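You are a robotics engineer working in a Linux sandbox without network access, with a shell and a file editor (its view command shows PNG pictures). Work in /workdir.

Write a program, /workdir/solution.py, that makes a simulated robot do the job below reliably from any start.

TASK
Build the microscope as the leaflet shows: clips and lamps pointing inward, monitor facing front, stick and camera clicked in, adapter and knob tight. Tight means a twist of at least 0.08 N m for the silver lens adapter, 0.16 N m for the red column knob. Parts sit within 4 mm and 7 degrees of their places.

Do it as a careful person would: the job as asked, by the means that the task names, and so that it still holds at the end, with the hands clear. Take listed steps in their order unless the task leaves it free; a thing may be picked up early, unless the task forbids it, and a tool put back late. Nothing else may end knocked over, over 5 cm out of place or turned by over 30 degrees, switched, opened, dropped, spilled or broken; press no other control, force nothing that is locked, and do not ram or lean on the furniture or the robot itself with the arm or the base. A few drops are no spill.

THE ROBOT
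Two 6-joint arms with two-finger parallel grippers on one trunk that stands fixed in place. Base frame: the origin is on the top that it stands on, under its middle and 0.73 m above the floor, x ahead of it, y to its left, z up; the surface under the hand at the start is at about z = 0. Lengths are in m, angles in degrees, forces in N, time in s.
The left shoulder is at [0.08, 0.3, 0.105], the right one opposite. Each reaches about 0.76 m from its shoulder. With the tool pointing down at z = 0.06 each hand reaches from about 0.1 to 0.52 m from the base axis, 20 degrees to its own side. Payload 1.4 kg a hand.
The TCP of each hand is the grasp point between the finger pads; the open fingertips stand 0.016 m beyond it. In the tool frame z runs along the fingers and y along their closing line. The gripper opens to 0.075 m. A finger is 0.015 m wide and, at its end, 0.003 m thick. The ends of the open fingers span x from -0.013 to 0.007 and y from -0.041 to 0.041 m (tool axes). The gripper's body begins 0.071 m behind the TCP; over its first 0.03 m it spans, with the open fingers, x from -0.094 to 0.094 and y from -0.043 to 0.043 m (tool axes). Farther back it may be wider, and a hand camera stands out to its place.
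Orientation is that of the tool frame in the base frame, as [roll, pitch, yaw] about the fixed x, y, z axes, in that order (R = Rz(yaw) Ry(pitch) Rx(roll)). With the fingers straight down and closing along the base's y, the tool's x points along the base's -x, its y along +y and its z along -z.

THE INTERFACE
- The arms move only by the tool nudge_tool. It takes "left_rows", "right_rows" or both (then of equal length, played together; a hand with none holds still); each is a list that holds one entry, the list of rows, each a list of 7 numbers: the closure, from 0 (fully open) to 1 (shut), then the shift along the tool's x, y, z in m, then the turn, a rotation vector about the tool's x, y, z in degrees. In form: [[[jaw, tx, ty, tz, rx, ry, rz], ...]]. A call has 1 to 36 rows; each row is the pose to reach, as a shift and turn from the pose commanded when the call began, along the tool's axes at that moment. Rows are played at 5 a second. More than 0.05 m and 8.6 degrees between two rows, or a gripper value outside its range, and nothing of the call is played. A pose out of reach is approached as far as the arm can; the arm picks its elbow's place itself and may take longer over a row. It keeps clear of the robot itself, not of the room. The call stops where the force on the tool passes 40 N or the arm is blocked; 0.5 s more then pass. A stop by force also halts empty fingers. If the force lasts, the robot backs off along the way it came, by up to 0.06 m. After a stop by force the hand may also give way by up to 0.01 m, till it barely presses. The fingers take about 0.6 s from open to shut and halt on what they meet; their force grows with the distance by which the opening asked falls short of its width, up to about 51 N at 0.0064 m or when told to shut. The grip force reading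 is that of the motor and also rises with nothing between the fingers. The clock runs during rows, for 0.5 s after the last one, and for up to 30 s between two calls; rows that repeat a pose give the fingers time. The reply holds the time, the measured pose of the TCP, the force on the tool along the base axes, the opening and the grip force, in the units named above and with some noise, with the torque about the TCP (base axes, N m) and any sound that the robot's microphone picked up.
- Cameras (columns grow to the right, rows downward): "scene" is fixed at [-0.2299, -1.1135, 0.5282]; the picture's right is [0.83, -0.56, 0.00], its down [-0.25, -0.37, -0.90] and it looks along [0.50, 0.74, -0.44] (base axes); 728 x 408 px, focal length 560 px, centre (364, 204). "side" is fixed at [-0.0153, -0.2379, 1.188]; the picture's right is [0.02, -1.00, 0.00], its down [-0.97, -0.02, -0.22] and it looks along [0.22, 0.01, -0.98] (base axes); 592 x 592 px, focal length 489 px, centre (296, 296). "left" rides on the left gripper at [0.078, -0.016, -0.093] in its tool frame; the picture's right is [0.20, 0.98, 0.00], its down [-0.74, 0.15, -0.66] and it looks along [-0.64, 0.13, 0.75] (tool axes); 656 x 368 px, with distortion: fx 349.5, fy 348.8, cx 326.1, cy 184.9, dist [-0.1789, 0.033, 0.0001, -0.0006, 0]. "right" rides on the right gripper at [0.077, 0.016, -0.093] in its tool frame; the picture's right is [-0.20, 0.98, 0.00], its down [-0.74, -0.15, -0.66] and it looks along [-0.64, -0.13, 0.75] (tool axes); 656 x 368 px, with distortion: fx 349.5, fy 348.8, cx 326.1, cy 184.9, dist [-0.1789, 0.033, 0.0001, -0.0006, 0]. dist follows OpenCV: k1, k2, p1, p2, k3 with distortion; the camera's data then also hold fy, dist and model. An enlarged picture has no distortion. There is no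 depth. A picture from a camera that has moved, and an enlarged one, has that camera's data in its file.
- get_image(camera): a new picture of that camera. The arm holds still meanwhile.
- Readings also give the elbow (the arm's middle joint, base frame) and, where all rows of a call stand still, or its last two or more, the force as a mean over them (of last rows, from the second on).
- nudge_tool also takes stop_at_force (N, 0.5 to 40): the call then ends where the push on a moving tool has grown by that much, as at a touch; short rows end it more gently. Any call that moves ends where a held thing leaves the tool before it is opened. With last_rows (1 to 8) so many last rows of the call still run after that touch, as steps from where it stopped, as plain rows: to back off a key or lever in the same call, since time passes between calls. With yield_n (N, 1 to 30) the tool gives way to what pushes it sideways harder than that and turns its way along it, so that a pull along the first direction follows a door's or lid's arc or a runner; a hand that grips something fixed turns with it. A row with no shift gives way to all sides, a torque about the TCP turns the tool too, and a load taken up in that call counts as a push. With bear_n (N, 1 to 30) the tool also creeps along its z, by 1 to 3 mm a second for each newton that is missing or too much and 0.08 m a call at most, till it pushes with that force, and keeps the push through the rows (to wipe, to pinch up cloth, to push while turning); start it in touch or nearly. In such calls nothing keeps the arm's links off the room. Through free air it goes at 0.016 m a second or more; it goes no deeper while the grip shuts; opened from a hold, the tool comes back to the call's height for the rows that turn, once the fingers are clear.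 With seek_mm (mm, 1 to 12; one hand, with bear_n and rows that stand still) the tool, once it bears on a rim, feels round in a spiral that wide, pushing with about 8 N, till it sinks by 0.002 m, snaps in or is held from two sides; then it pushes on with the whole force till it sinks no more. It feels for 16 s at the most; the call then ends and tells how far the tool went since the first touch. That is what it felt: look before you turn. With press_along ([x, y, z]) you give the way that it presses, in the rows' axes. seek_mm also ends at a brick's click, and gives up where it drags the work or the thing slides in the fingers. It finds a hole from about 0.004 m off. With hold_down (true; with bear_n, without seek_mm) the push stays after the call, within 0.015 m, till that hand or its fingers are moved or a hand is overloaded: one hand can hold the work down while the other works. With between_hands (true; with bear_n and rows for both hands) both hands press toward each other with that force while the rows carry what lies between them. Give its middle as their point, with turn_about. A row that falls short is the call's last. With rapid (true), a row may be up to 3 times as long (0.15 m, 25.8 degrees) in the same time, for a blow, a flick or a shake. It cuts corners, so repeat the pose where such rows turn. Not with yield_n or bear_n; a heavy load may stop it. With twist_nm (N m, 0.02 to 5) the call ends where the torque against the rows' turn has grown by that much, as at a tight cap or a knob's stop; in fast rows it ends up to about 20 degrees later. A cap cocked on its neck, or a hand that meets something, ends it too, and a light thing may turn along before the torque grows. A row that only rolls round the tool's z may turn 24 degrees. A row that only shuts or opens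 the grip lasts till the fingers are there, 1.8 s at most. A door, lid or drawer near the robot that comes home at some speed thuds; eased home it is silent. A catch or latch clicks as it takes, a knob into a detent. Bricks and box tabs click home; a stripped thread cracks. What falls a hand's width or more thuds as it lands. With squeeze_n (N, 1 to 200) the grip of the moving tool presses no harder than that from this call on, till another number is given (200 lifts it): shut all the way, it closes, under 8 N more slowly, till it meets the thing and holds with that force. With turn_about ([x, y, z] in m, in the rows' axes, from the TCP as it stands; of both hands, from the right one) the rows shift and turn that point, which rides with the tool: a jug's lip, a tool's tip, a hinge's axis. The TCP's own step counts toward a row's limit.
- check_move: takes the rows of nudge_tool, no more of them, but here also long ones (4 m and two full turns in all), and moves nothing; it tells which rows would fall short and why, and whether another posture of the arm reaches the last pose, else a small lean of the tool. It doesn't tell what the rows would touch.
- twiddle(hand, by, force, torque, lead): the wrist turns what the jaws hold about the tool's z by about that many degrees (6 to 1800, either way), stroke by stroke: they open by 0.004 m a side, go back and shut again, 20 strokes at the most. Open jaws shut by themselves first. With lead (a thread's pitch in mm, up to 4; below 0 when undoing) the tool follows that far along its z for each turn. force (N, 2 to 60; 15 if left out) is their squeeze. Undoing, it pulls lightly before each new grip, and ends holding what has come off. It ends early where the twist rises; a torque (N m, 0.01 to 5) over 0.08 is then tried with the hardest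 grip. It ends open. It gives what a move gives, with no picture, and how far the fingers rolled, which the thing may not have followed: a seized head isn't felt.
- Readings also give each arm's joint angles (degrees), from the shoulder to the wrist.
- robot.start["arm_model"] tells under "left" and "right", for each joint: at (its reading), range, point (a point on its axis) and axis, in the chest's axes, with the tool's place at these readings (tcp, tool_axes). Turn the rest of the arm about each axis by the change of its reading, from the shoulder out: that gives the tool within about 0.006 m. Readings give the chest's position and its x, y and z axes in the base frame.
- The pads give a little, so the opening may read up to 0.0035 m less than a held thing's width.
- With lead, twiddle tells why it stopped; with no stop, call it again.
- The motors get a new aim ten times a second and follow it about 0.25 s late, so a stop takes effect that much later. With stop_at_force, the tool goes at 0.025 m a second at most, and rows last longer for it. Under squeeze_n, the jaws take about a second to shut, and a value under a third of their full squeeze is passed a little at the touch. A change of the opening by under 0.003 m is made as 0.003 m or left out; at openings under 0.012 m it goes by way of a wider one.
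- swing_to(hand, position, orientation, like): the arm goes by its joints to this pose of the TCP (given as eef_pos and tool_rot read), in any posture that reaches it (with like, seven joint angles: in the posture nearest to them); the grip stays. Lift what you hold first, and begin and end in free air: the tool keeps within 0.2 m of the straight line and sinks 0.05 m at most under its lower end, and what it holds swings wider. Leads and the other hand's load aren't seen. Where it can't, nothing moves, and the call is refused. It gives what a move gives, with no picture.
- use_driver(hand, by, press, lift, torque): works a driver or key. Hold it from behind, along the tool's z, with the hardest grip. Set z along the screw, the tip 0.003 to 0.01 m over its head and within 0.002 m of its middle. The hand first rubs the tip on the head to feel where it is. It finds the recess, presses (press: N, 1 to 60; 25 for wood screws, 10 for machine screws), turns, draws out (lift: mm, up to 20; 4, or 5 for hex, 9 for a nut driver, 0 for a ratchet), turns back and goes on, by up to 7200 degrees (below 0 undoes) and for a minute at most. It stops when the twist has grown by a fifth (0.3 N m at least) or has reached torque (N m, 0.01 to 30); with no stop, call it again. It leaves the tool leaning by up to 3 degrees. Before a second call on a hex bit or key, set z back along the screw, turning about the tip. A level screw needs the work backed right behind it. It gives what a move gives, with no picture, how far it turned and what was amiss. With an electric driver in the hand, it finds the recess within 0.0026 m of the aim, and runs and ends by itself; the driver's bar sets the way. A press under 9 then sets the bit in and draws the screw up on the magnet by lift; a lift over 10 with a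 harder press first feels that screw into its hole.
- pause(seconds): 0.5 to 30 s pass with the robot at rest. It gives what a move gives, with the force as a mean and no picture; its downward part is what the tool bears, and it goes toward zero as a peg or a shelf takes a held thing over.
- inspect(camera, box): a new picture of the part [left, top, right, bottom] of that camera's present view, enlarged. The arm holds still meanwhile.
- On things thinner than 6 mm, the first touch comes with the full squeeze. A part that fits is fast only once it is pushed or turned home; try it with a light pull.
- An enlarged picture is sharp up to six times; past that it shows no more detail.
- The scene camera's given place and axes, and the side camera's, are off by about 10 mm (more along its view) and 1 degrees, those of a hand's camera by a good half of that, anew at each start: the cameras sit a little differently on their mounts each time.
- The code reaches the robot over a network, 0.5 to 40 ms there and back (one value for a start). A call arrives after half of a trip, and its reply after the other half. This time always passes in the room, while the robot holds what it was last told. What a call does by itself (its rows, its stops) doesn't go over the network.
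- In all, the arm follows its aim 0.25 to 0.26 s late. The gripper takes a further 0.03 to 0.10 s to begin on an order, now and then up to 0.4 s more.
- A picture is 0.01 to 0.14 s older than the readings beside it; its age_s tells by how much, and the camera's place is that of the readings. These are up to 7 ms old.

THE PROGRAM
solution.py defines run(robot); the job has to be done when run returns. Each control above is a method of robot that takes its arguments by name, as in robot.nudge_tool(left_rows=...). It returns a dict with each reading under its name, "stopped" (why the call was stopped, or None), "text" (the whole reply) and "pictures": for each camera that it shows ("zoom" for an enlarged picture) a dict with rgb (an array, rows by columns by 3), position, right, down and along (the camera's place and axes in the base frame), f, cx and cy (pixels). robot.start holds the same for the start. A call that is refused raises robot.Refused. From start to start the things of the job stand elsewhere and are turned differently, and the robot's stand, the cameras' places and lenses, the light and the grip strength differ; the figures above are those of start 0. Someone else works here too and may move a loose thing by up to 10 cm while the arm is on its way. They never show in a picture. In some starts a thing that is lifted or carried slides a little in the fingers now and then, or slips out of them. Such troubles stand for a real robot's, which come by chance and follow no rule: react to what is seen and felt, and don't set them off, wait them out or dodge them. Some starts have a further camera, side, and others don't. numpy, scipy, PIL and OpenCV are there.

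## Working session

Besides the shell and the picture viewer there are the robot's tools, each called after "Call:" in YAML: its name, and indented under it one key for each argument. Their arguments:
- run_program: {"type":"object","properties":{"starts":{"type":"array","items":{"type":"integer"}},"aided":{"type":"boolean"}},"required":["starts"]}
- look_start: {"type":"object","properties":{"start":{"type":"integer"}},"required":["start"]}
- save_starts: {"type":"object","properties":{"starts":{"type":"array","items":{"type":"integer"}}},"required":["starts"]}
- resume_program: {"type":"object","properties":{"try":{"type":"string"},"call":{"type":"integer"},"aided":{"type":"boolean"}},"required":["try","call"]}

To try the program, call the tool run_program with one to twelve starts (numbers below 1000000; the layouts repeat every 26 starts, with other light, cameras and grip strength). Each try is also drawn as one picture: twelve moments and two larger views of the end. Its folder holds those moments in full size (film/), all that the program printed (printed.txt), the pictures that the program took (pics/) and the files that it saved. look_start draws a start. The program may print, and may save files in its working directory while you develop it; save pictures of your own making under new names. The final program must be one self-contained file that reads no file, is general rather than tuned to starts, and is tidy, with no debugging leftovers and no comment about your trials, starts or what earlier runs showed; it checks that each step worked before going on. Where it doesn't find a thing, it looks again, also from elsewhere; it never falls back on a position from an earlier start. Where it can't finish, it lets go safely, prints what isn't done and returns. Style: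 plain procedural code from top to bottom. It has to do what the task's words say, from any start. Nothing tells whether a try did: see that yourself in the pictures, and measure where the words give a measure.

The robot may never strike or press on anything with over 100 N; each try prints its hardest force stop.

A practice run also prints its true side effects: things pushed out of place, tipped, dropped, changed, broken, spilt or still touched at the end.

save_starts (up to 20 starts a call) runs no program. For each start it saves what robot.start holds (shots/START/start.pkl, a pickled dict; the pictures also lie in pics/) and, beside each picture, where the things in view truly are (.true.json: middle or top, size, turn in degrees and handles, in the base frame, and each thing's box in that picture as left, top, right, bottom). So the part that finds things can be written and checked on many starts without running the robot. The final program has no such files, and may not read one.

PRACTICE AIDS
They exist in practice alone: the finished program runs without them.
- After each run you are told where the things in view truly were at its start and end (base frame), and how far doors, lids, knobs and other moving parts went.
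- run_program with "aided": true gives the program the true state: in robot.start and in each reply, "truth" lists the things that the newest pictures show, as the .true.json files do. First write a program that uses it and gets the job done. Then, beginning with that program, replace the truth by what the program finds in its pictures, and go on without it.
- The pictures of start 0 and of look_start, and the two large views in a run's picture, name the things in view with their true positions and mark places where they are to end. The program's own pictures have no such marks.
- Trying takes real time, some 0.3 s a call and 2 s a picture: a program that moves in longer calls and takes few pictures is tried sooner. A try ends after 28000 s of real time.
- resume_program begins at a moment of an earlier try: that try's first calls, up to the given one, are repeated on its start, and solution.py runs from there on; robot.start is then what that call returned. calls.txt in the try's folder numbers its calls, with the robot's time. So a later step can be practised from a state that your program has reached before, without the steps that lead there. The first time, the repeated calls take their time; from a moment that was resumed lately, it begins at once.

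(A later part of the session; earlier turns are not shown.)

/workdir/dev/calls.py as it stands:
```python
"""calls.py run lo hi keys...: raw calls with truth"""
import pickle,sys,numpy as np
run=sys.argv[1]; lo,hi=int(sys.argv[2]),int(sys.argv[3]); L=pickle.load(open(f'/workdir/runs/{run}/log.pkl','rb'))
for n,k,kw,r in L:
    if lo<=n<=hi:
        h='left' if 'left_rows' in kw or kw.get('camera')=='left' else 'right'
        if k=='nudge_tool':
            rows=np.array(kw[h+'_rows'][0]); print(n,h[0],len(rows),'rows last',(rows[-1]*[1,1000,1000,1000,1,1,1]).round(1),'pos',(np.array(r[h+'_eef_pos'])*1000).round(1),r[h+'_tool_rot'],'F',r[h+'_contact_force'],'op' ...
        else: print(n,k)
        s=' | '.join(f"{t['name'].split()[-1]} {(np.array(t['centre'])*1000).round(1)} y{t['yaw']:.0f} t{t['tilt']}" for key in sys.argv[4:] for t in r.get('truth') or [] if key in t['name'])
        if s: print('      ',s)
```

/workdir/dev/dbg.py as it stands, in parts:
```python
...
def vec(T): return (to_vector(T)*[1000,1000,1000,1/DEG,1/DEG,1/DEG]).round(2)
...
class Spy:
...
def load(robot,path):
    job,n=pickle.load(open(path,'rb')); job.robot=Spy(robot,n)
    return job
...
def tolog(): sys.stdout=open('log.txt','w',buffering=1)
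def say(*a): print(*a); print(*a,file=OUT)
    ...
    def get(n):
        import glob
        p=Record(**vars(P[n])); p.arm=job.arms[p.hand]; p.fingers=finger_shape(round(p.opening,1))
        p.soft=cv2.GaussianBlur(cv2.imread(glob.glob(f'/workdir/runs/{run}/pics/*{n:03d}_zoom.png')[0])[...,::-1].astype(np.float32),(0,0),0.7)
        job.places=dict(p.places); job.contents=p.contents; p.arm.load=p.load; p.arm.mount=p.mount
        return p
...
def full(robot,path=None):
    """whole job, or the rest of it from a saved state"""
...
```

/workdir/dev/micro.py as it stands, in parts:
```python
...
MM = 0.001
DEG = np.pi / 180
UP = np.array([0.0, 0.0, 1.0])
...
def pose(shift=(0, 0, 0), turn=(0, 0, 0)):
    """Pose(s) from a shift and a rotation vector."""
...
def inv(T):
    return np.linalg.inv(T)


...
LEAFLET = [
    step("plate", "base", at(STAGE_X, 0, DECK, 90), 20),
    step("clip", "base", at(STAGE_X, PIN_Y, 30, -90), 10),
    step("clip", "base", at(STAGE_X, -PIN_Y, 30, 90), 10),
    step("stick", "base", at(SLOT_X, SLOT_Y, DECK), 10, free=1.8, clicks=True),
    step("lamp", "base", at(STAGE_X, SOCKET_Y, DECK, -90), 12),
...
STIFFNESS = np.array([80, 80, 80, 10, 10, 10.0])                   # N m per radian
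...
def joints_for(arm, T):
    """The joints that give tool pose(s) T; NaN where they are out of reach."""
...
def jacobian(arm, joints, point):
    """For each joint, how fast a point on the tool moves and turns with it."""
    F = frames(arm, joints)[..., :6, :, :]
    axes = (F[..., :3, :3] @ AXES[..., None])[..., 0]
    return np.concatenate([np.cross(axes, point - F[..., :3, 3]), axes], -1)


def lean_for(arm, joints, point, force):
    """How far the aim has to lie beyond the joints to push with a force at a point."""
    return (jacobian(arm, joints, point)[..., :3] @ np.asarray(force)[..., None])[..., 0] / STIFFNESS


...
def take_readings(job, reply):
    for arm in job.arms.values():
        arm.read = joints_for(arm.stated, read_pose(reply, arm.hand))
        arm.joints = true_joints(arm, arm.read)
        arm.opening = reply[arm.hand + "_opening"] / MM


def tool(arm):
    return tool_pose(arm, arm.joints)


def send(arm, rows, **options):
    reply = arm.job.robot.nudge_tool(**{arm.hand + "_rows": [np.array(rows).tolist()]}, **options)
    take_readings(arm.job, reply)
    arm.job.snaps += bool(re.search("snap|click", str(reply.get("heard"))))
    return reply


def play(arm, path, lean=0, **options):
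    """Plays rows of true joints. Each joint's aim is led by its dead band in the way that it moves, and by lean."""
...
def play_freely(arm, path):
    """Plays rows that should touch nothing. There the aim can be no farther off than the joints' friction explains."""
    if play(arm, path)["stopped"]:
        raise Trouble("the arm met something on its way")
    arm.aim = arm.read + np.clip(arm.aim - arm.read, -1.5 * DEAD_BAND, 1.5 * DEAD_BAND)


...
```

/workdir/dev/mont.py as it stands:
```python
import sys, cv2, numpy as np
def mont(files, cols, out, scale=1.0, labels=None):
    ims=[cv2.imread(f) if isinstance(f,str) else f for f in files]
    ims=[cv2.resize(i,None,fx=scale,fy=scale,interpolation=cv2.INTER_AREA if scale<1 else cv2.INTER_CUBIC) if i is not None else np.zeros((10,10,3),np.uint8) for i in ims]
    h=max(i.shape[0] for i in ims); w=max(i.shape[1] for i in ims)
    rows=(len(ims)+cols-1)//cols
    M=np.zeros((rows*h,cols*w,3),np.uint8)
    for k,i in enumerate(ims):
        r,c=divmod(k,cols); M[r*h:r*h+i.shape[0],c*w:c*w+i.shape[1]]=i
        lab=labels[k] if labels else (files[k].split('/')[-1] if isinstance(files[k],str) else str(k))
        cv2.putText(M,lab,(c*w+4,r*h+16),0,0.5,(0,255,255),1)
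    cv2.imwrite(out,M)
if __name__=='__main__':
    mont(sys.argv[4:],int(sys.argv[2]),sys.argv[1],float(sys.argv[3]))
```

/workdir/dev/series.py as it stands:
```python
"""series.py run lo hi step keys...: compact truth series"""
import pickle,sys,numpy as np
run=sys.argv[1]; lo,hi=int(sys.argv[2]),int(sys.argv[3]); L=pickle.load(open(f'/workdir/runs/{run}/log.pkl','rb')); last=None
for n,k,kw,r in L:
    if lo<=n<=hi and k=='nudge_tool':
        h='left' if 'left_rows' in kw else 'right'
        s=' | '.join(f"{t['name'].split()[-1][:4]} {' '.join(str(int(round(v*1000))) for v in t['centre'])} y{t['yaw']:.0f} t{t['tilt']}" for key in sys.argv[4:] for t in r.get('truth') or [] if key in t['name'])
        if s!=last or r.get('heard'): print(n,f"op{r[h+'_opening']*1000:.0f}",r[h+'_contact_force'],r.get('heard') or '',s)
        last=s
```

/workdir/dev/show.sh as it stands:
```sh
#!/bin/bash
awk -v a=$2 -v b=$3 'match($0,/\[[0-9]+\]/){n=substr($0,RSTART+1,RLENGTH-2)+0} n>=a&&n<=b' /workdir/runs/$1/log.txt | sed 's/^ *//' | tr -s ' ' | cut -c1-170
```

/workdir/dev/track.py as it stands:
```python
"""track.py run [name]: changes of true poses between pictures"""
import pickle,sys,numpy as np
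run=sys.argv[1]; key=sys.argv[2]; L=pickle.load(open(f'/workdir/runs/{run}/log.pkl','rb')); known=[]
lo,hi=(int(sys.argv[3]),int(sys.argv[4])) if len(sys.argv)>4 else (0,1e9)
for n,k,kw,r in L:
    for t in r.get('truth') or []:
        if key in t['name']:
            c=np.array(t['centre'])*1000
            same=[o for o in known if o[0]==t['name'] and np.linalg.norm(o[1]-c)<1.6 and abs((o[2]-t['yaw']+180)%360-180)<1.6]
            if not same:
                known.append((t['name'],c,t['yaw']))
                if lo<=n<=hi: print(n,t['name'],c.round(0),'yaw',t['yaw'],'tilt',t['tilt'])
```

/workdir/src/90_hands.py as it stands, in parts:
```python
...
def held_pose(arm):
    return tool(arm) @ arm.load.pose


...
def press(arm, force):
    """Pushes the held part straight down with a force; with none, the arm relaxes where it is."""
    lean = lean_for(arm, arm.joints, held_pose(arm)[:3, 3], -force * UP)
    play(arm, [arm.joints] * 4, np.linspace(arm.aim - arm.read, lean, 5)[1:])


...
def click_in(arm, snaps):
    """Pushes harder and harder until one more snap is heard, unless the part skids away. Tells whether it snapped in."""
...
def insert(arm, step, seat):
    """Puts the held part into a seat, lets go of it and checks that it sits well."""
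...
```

View /tmp/m.jpg

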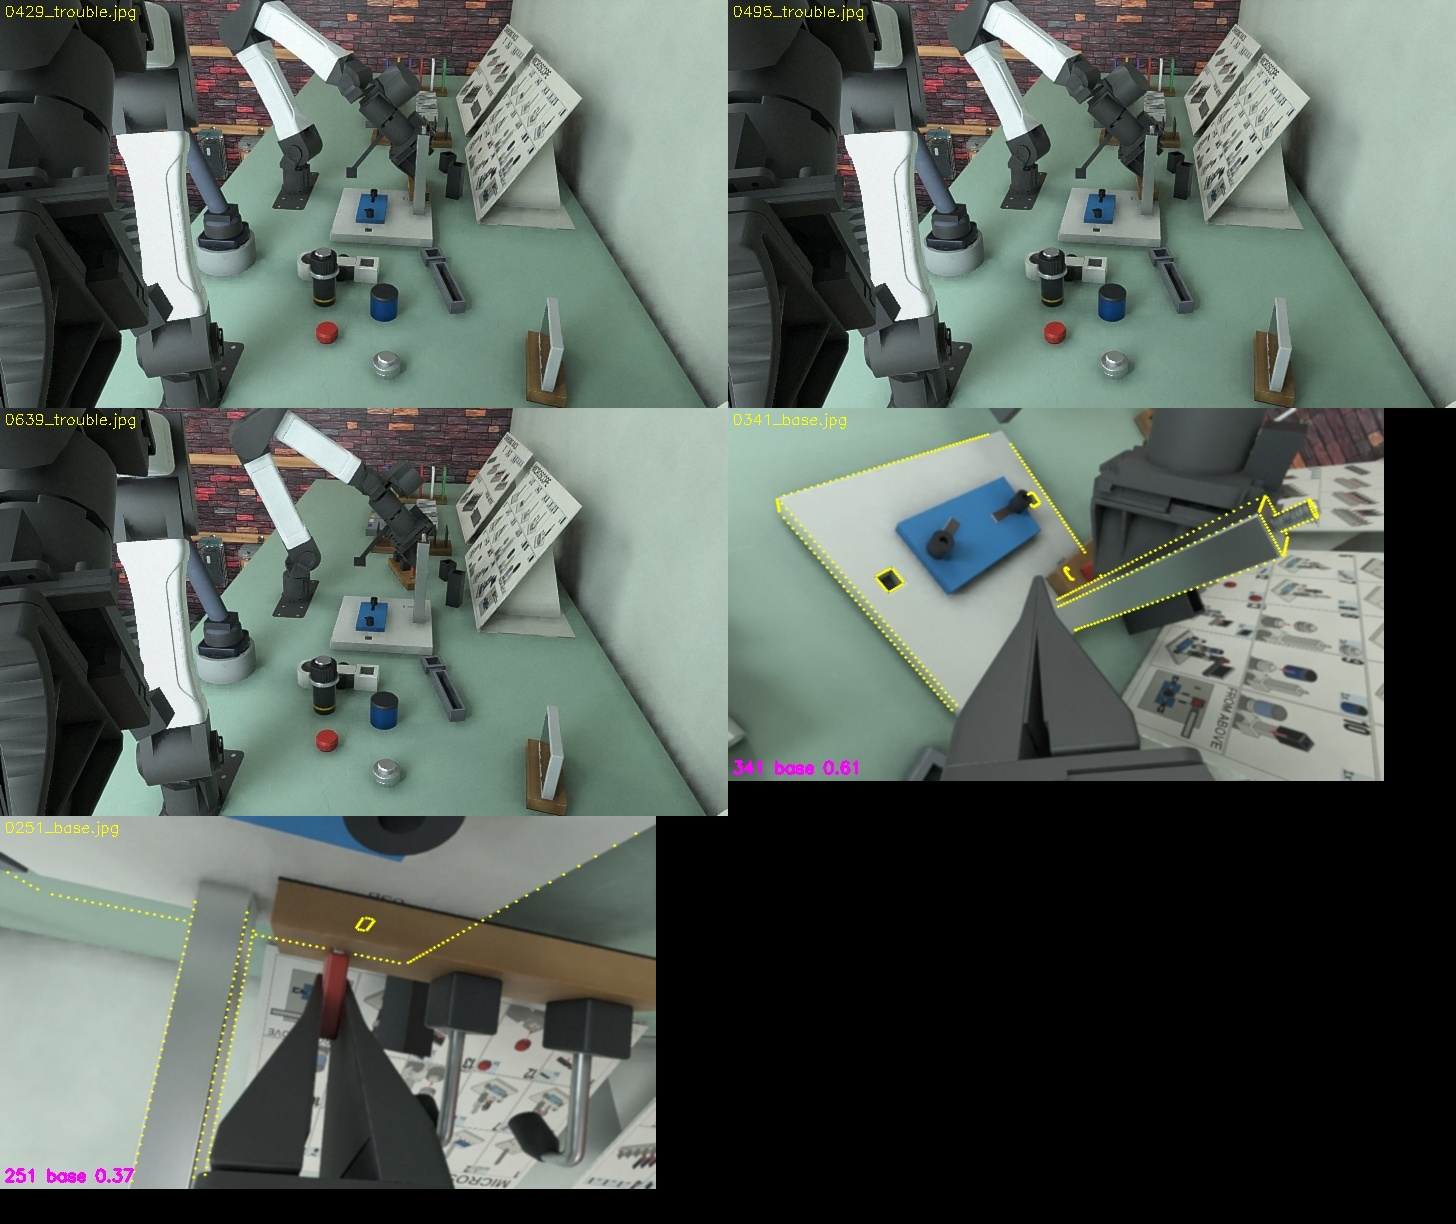

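```bash
cd /workdir
cat > solution.py <<'E'
import sys; sys.path.insert(0,'/workdir/dev')
from dbg import *
def lean_from(arm,r):
    w=-np.r_[r[arm.hand+'_contact_force'],r[arm.hand+'_wrist_torque']]
    return jacobian(arm,arm.joints,tool(arm)[:3,3])@w/STIFFNESS
def run(robot):
    tolog(); job=load(robot,'/workdir/runs/028_start5/held10.pkl'); job.robot.n=546; take_readings(job,robot.start); arm=job.arms['right']; arm.aim=arm.read+lean_from(arm,robot.start); R=job.robot
    def T(k): return [t for t in R.truth if k in t['name']]
    def st(): return np.array([T('zoom')[0]['yaw'],T('zoom')[0]['centre'][2]*1000,T('camera')[0]['centre'][2]*1000,T('plate')[0]['centre'][0]*1000,T('plate')[0]['centre'][1]*1000]+[t['yaw'] for t in sorted(T('clip'),key=lambda t:t['yaw'])][:2])
    def jaws(*ops,**k): arm.jaw=ops[-1]; return send(arm,[[1-o/75,0,0,0,0,0,0] for o in ops],**k)
    def A(): jaws(52,52,52)
    def B(): jaws(0,0,0,squeeze_n=6); jaws(52,52,52,squeeze_n=200)
    def C(): jaws(39,39,39,42,42,42,45,45,52,52)
    goal=job.places['adapter']@LEAFLET[10].seat; res={}
    A(); say('first',st(),R.last.get('heard')); jaws(52,52,52,52); say(st(),R.last.get('heard'))
    way=1
    for rep in range(14):
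        for name,f in (('A',A),('B',B),('C',C)):
            jaws(0,0,0)
            if st()[2]>189.4 or rep==0:
                s=job.snaps; ok=click_in(arm,s) if st()[2]>189.4 else None; press(arm,0); print('reclick',ok,st())
            c=held_pose(arm); way=-way
            path=joints_for(arm,pose(c[:3,3])@pose(turn=np.outer(np.linspace(3,12,4)*way,DEG*UP))@pose(-c[:3,3])@tool(arm))
            play(arm,path,lean_for(arm,path,c[:3,3],-3*UP+job.rng.normal(size=3)*(1,1,0))); press(arm,0)
            a=st(); f(); b=st(); h=R.last.get('heard'); jaws(52,52); c=st(); h=h or R.last.get('heard')
            if len(a)==len(b)==len(c): print(name,(b-a).round(0),(c-b).round(0),h or '')
            res.setdefault(name,[]).append((int((b[0]-a[0]+180)%360-180),int((c[0]-b[0]+180)%360-180),h or ''))
    for k,v in res.items(): say(k,' '.join(f'{a},{b}{h}' for a,b,h in v))
E
```

```text
(no output)
```

Call:
resume_program:
  try: "028_start5"
  call: 546
  aided: true

```text
start 5: the program ran to its end; ended at 1269 s after 241 calls; force stops 0; side effects: none; picture: runs/029_start5/film.png
truly, at the start (base frame, m): blue stage plate middle [0.239, -0.052, 0.005], turned -115.0 degrees; stage clip middle [0.315, -0.026, 0.007], turned -84.0 degrees; spot lamp middle [0.385, -0.008, 0.051], turned -1.0 degrees; stage clip middle [0.218, 0.074, 0.007], turned -63.0 degrees; spot lamp middle [0.384, -0.068, 0.051], turned -1.0 degrees; long column sleeve middle [0.431, -0.137, 0.039], turned -96.0 degrees; short column sleeve middle [0.438, 0.037, 0.023], turned -105.0 degrees; focus arm middle [0.243, -0.434, 0.014], turned -98.0 degrees; zoom lens middle [0.191, -0.536, 0.046], turned -70.0 degrees; grey monitor bracket middle [0.548, -0.409, 0.011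], turned -92.0 degrees; small monitor middle [0.532, -0.579, 0.045], turned -56.0 degrees; red memory stick middle [0.373, -0.126, 0.031], turned -91.0 degrees; silver lens adapter middle [0.268, -0.636, 0.012], turned -79.0 degrees; blue camera middle [0.274, -0.517, 0.021], turned -85.0 degrees; red column knob middle [0.35, -0.529, 0.009], turned -106.0 degrees; white dock middle [0.41, 0.345, 0.026], turned -90.0 degrees
truly, at the end (base frame, m): blue stage plate middle [0.289, -0.25, 0.025], turned -100.0 degrees; stage clip middle [0.294, -0.217, 0.037], turned -101.0 degrees; spot lamp middle [0.276, -0.318, 0.053], turned 80.0 degrees; stage clip middle [0.282, -0.282, 0.037], turned 85.0 degrees; spot lamp middle [0.301, -0.181, 0.053], turned -100.0 degrees; long column sleeve middle [0.38, -0.266, 0.059], turned -101.0 degrees; short column sleeve middle [0.438, 0.037, 0.023], turned -105.0 degrees; focus arm middle [0.332, -0.257, 0.111], turned -100.0 degrees; zoom lens middle [0.289, -0.249, 0.112], turned -50.0 degrees; grey monitor bracket middle [0.548, -0.409, 0.011], turned -92.0 degrees; small monitor middle [0.532, -0.579, 0.045], turned -56.0 degrees; red memory stick middle [0.375, -0.202, 0.033], turned -100.0 degrees; silver lens adapter middle [0.288, -0.249, 0.164], turned 66.0 degrees; blue camera middle [0.095, -0.004, 0.021], turned -61.0 degrees; red column knob middle [0.35, -0.529, 0.009], turned -106.0 degrees; microscope base middle [0.313, -0.254, 0.101], turned -100.0 degrees
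first [ -18.  116.  193.  293. -269.  -99.   92.] None
[ -29.  112.  189.  293. -270.  -99.   91.] None
A 0,0 -11,0 23,-1 -1,0 0,0 0,0 0,0 -4,0 0,0 0,0 0,0 0,0 0,0 0,0
B 0,0 0,0 -4,0 12,0 0,0 0,0 0,0 -1,0 0,0 0,0 0,0 0,0 0,0 0,0
C 0,0 6,0 26,0 1,0 0,0 0,0 0,0 0,0 1,0 0,0 0,0 0,0 0,0 0,0
```

```bash
cat /workdir/runs/029_start5/log.txt | tr -s ' ' | head -50
```

```text
first [ -18. 116. 193. 293. -269. -99. 92.] None
[ -29. 112. 189. 293. -270. -99. 91.] None
reclick None [ -29. 112. 189. 293. -270. -99. 91.]
A [0. 0. 0. 0. 0. 0. 0.] [0. 0. 0. 0. 0. 0. 0.] 
reclick None [ -39. 112. 189. 293. -270. -99. 90.]
B [0. 0. 0. 0. 0. 0. 0.] [0. 0. 0. 0. 0. 0. 0.] 
reclick None [ -36. 112. 189. 293. -270. -100. 91.]
C [0. 0. 0. 0. 0. 0. 0.] [0. 0. 0. 0. 0. 0. 0.] 
A [-11. 0. 0. 0. 0. 0. 0.] [0. 0. 0. 0. 0. 0. 0.] 
B [0. 0. 0. 0. 0. 0. 0.] [0. 0. 0. 0. 0. 0. 0.] 
 [580] right hand out of reach, approached as far as the arm can: row 1 (row 1: joint 4 at its end (1 is at the shoulder); short by 0.003 m and 2.0 degrees)
C [ 6. 0. 0. 0. 0. 0. -1.] [0. 0. 0. 0. 0. 0. 0.] 
A [23. 2. 2. 1. -1. -3. -1.] [-1. -2. -2. 0. 0. 1. 1.] 
B [-4. 0. 0. 0. 0. 1. 0.] [0. 0. 0. 0. 0. 0. 0.] 
C [26. 2. 2. 0. 0. 0. 0.] [0. 0. 0. 0. 0. 0. 0.] 
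reclick False [ 20. 112. 188. 296. -270. -89. 90.]
A [-1. 2. 1. 0. 0. 0. 0.] [0. 0. 0. 0. 0. 0. 0.] 
 [615] right hand out of reach, approached as far as the arm can: row 2 (row 2: joint 4, 6 at its end (1 is at the shoulder); short by 0.003 m and 2.0 degrees)
B [12. 1. 2. 0. 0. 0. 0.] [0. 0. 0. 0. 0. 0. 0.] 
C [1. 1. 1. 0. 0. 0. 0.] [0. 0. 0. 0. 0. 0. 0.] 
reclick False [ -26. 112. 189. 301. -270. -91. 94.]
A [0. 0. 0. 0. 0. 0. 0.] [0. 0. 0. 0. 0. 0. 0.] 
B [0. 0. 0. 0. 0. 0. 0.] [0. 0. 0. 0. 0. 0. 0.] 
C [0. 0. 0. 0. 0. 0. 0.] [0. 0. 0. 0. 0. 0. 0.] 
A [0. 0. 0. 0. 0. 0. 0.] [0. 0. 0. 0. 0. 0. 0.] 
B [0. 0. 0. 0. 0. 0. 0.] [0. 0. 0. 0. 0. 0. 0.] 
C [0. 0. 0. 0. 0. 0. 0.] [0. 0. 0. 0. 0. 0. 0.] 
A [0. 0. 0. 0. 0. 0. 0.] [0. 0. 0. 0. 0. 0. 0.] 
B [0. 0. 0. 0. 0. 0. 0.] [0. 0. 0. 0. 0. 0. 0.] 
 [670] right hand out of reach, approached as far as the arm can: row 1 (row 1: the arm would meet the robot's body; short by 0.004 m and 4.0 degrees)
C [0. 0. 0. 0. 0. 0. 0.] [0. 0. 0. 0. 0. 0. 0.] 
 [675] the right forearm leant on something, up to 21 N heard: pop
 [676] the right forearm leant on something, up to 19 N
 [677] the right forearm leant on something, up to 20 N
 [678] the right forearm leant on something, up to 13 N
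A [-4. 0. 2. -4. 7. -4. -4.] [0. 0. 0. 0. 0. 0. 0.] 
 [679] the right forearm leant on something, up to 14 N
 [680] the right forearm leant on something, up to 18 N
 [681] the right forearm leant on something, up to 18 N
reclick False [ -37. 118. 197. 288. -249. -101. 84.]
 [682] the right forearm leant on something, up to 18 N
 [683] the right forearm leant on something, up to 18 N
 [684] the right forearm leant on something, up to 17 N
 [685] the right forearm leant on something, up to 17 N
 [686] the right forearm leant on something, up to 17 N
B [-1. -1. 0. 0. 0. 0. 0.] [0. 0. 0. 0. 0. 0. 0.] 
 [687] stopped in row 3 (right hand): the arm was blocked (forearm on something outside) the right forearm leant on something, up to 17 N heard: thud stops so far: 1 stopped in row 3 (right hand): the arm was blocked (forearm on something outside); the commanded pose is now the measured one
 [688] the right forearm leant on something, up to 7 N stops so far: 1
 [689] stops so far: 1
 [690] stops so far: 1
```

```bash
cd /workdir; cat > solution.py <<'E'
import sys; sys.path.insert(0,'/workdir/dev')
from dbg import *
def lean_from(arm,r):
    w=-np.r_[r[arm.hand+'_contact_force'],r[arm.hand+'_wrist_torque']]
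    return jacobian(arm,arm.joints,tool(arm)[:3,3])@w/STIFFNESS
def run(robot):
    tolog(); job=load(robot,'/workdir/runs/028_start5/held10.pkl'); job.robot.n=546; take_readings(job,robot.start); arm=job.arms['right']; arm.aim=arm.read+lean_from(arm,robot.start); R=job.robot
    def T(k): return [t for t in R.truth if k in t['name']]
    def st(): return np.array([T('zoom')[0]['yaw'],T('zoom')[0]['centre'][2]*1000,T('camera')[0]['centre'][2]*1000,T('plate')[0]['centre'][0]*1000,T('plate')[0]['centre'][1]*1000]+[t['yaw'] for t in sorted(T('clip'),key=lambda t:t['yaw'])][:2])
    def jaws(*ops,**k): arm.jaw=ops[-1]; return send(arm,[[1-o/75,0,0,0,0,0,0] for o in ops],**k)
    def push(F): play(arm,[arm.joints]*4,lean_for(arm,arm.joints,held_pose(arm)[:3,3],np.array(F,float)))
    def side(): a=job.rng.uniform(0,6.3); push((4*np.cos(a),4*np.sin(a),0))
    def down(): push((0,0,-6))
    def up(): push((0,0,3))
    def plain(): press(arm,0)
    def dither():
        for k in range(2):
            a=np.arange(9)*np.pi/2; F=np.c_[np.cos(a),np.sin(a),0*a]*np.linspace(2.5,0,9)[:,None]
            play(arm,[arm.joints]*9,lean_for(arm,np.array([arm.joints]*9),held_pose(arm)[:3,3],F))
        press(arm,0)
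    T0=tool(arm); c=held_pose(arm); res={}; way=1; p0=st()[3:5]
    for rep in range(10):
        for f in (plain,side,down,up,dither):
            jaws(0,0,0); way=-way; shift=pose(np.r_[(st()[3:5]-p0)*MM,0])
            path=joints_for(arm,shift@pose(c[:3,3])@pose(turn=np.outer(np.linspace(-3,6,4)*way,DEG*UP))@pose(-c[:3,3])@T0)
            play(arm,path,lean_for(arm,path,c[:3,3],-3*UP+job.rng.normal(size=3)*(1,1,0))); f()
            a=st(); F=R.last['right_contact_force']; q=tool(arm); jaws(54,54,54,54); b=st(); h=R.last.get('heard'); moved=vec(inv(q)@tool(arm))
            play_freely(arm,joints_for(arm,np.array([shift@T0]*3))); d=st(); h=h or R.last.get('heard')
            if len(a)==len(b)==len(d): print(f.__name__,F,moved[:3],(b-a).round(0),(d-b).round(0),h or '')
            res.setdefault(f.__name__,[]).append((int((b[0]-a[0]+180)%360-180),int((d[0]-b[0]+180)%360-180),h or ''))
    for k,v in res.items(): say(k,' '.join(f'{a},{b}{h}' for a,b,h in v))
E
```

```text
(no output)
```

Call:
resume_program:
  try: "028_start5"
  call: 546
  aided: true

```text
start 5: the program ran to its end; ended at 1320 s after 270 calls; force stops 0; side effects: none; picture: runs/030_start5/film.png
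truly, at the start (base frame, m): blue stage plate middle [0.239, -0.052, 0.005], turned -115.0 degrees; stage clip middle [0.315, -0.026, 0.007], turned -84.0 degrees; spot lamp middle [0.385, -0.008, 0.051], turned -1.0 degrees; stage clip middle [0.218, 0.074, 0.007], turned -63.0 degrees; spot lamp middle [0.384, -0.068, 0.051], turned -1.0 degrees; long column sleeve middle [0.431, -0.137, 0.039], turned -96.0 degrees; short column sleeve middle [0.438, 0.037, 0.023], turned -105.0 degrees; focus arm middle [0.243, -0.434, 0.014], turned -98.0 degrees; zoom lens middle [0.191, -0.536, 0.046], turned -70.0 degrees; grey monitor bracket middle [0.548, -0.409, 0.011], turned -92.0 degrees; small monitor middle [0.532, -0.579, 0.045], turned -56.0 degrees; red memory stick middle [0.373, -0.126, 0.031], turned -91.0 degrees; silver lens adapter middle [0.268, -0.636, 0.012], turned -79.0 degrees; blue camera middle [0.274, -0.517, 0.021], turned -85.0 degrees; red column knob middle [0.35, -0.529, 0.009], turned -106.0 degrees; white dock middle [0.41, 0.345, 0.026], turned -90.0 degrees
truly, at the end (base frame, m): blue stage plate middle [0.304, -0.27, 0.025], turned -89.0 degrees; stage clip middle [0.3, -0.236, 0.037], turned -108.0 degrees; spot lamp middle [0.305, -0.34, 0.053], turned 91.0 degrees; stage clip middle [0.304, -0.304, 0.037], turned 94.0 degrees; spot lamp middle [0.303, -0.201, 0.053], turned -89.0 degrees; long column sleeve middle [0.397, -0.269, 0.059], turned -89.0 degrees; short column sleeve middle [0.438, 0.037, 0.023], turned -105.0 degrees; focus arm middle [0.348, -0.27, 0.111], turned -89.0 degrees; zoom lens middle [0.304, -0.27, 0.112], turned 171.0 degrees; grey monitor bracket middle [0.548, -0.409, 0.011], turned -92.0 degrees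; small monitor middle [0.532, -0.579, 0.045], turned -56.0 degrees; red memory stick middle [0.38, -0.208, 0.033], turned -89.0 degrees; silver lens adapter middle [0.302, -0.27, 0.164], turned -169.0 degrees; blue camera middle [0.302, -0.27, 0.19], turned -124.0 degrees; red column knob middle [0.35, -0.529, 0.009], turned -106.0 degrees; microscope base middle [0.329, -0.27, 0.101], turned -89.0 degrees
plain -26,0 -15,0 0,0 0,0 0,0 0,0 1,0 0,0 58,16 0,0
side 0,0 0,0 0,0 0,0 0,0 0,0 0,0 0,0 -10,0pop 0,0
down -30,0 -1,-42 0,0 0,0 0,0 0,0 0,0 -1,0 0,0 0,0
up -12,-9 13,0 0,0 0,0 0,0 0,0 0,0 0,0 0,0 0,0
dither 0,0 0,0 0,0 0,0 0,0 0,0 0,0 -13,10 0,0 0,0
```

```bash
cd /workdir; ls; ls src dev runs | head -120; wc -l src/*.py; cat solution.py | head -80
```

```text
dev
pics
runs
shots
solution.py
src
start0
tmp
dev:
__pycache__
bases.pkl
build.sh
c1.py
c2.py
c3.py
c4.py
calls.py
dbg.py
e1.py
e2.py
e3.py
fake.py
fits
g1.py
g2.py
g3.py
g4.py
jolts.py
k.py
kin0.py
lay.py
lay2.py
m1.py
micro.py
models0.py
mont.py
names.py
o1.py
o2.py
o3.py
o4.py
o5.py
o6.py
o7.py
o8.py
p1.py
p2.py
p3.py
p4.py
p5.py
q1.py
r1.py
r2.py
r3.py
r4.py
s1.py
s2.py
s3.py
sample.py
series.py
show.sh
sub.py
t1.py
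t2.py
t3.py
t4.py
t5.py
track.py
u1.py
v.py

runs:
003_start5
004_start5
005_start5
006_start5
007_start1
007_start2
007_start20
007_start21
008_start18
008_start21
009_start15
010_start15
010_start3
011_start0
011_start18
012_start0
012_start20
013_start0
014_start0
014_start3
015_start0
016_start0
017_start0
017_start1
017_start3
018_start0
019_start0
020_start0
021_start0
022_start0
023_start0
024_start0
025_start0
026_start0
027_start10
028_start1
028_start20
028_start4
028_start5
029_start5
030_start5

src:
10_head.py
20_shapes.py
30_kit.py
40_arm.py
50_move.py
60_sight.py
70_look.py
80_plan.py
90_hands.py
95_build.py
   86 src/10_head.py
   90 src/20_shapes.py
  145 src/30_kit.py
  181 src/40_arm.py
  153 src/50_move.py
  169 src/60_sight.py
  363 src/70_look.py
  219 src/80_plan.py
  328 src/90_hands.py
  122 src/95_build.py
 1856 total
import sys; sys.path.insert(0,'/workdir/dev')
from dbg import *
def lean_from(arm,r):
    w=-np.r_[r[arm.hand+'_contact_force'],r[arm.hand+'_wrist_torque']]
    return jacobian(arm,arm.joints,tool(arm)[:3,3])@w/STIFFNESS
def run(robot):
    tolog(); job=load(robot,'/workdir/runs/028_start5/held10.pkl'); job.robot.n=546; take_readings(job,robot.start); arm=job.arms['right']; arm.aim=arm.read+lean_from(arm,robot.start); R=job.robot
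    def T(k): return [t for t in R.truth if k in t['name']]
    def st(): return np.array([T('zoom')[0]['yaw'],T('zoom')[0]['centre'][2]*1000,T('camera')[0]['centre'][2]*1000,T('plate')[0]['centre'][0]*1000,T('plate')[0]['centre'][1]*1000]+[t['yaw'] for t in sorted(T('clip'),key=lambda t:t['yaw'])][:2])
    def jaws(*ops,**k): arm.jaw=ops[-1]; return send(arm,[[1-o/75,0,0,0,0,0,0] for o in ops],**k)
    def push(F): play(arm,[arm.joints]*4,lean_for(arm,arm.joints,held_pose(arm)[:3,3],np.array(F,float)))
    def side(): a=job.rng.uniform(0,6.3); push((4*np.cos(a),4*np.sin(a),0))
    def down(): push((0,0,-6))
    def up(): push((0,0,3))
    def plain(): press(arm,0)
    def dither():
        for k in range(2):
            a=np.arange(9)*np.pi/2; F=np.c_[np.cos(a),np.sin(a),0*a]*np.linspace(2.5,0,9)[:,None]
            play(arm,[arm.joints]*9,lean_for(arm,np.array([arm.joints]*9),held_pose(arm)[:3,3],F))
        press(arm,0)
    T0=tool(arm); c=held_pose(arm); res={}; way=1; p0=st()[3:5]
    for rep in range(10):
        for f in (plain,side,down,up,dither):
            jaws(0,0,0); way=-way; shift=pose(np.r_[(st()[3:5]-p0)*MM,0])
            path=joints_for(arm,shift@pose(c[:3,3])@pose(turn=np.outer(np.linspace(-3,6,4)*way,DEG*UP))@pose(-c[:3,3])@T0)
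            play(arm,path,lean_for(arm,path,c[:3,3],-3*UP+job.rng.normal(size=3)*(1,1,0))); f()
            a=st(); F=R.last['right_contact_force']; q=tool(arm); jaws(54,54,54,54); b=st(); h=R.last.get('heard'); moved=vec(inv(q)@tool(arm))
            play_freely(arm,joints_for(arm,np.array([shift@T0]*3))); d=st(); h=h or R.last.get('heard')
            if len(a)==len(b)==len(d): print(f.__name__,F,moved[:3],(b-a).round(0),(d-b).round(0),h or '')
            res.setdefault(f.__name__,[]).append((int((b[0]-a[0]+180)%360-180),int((d[0]-b[0]+180)%360-180),h or ''))
    for k,v in res.items(): say(k,' '.join(f'{a},{b}{h}' for a,b,h in v))
```

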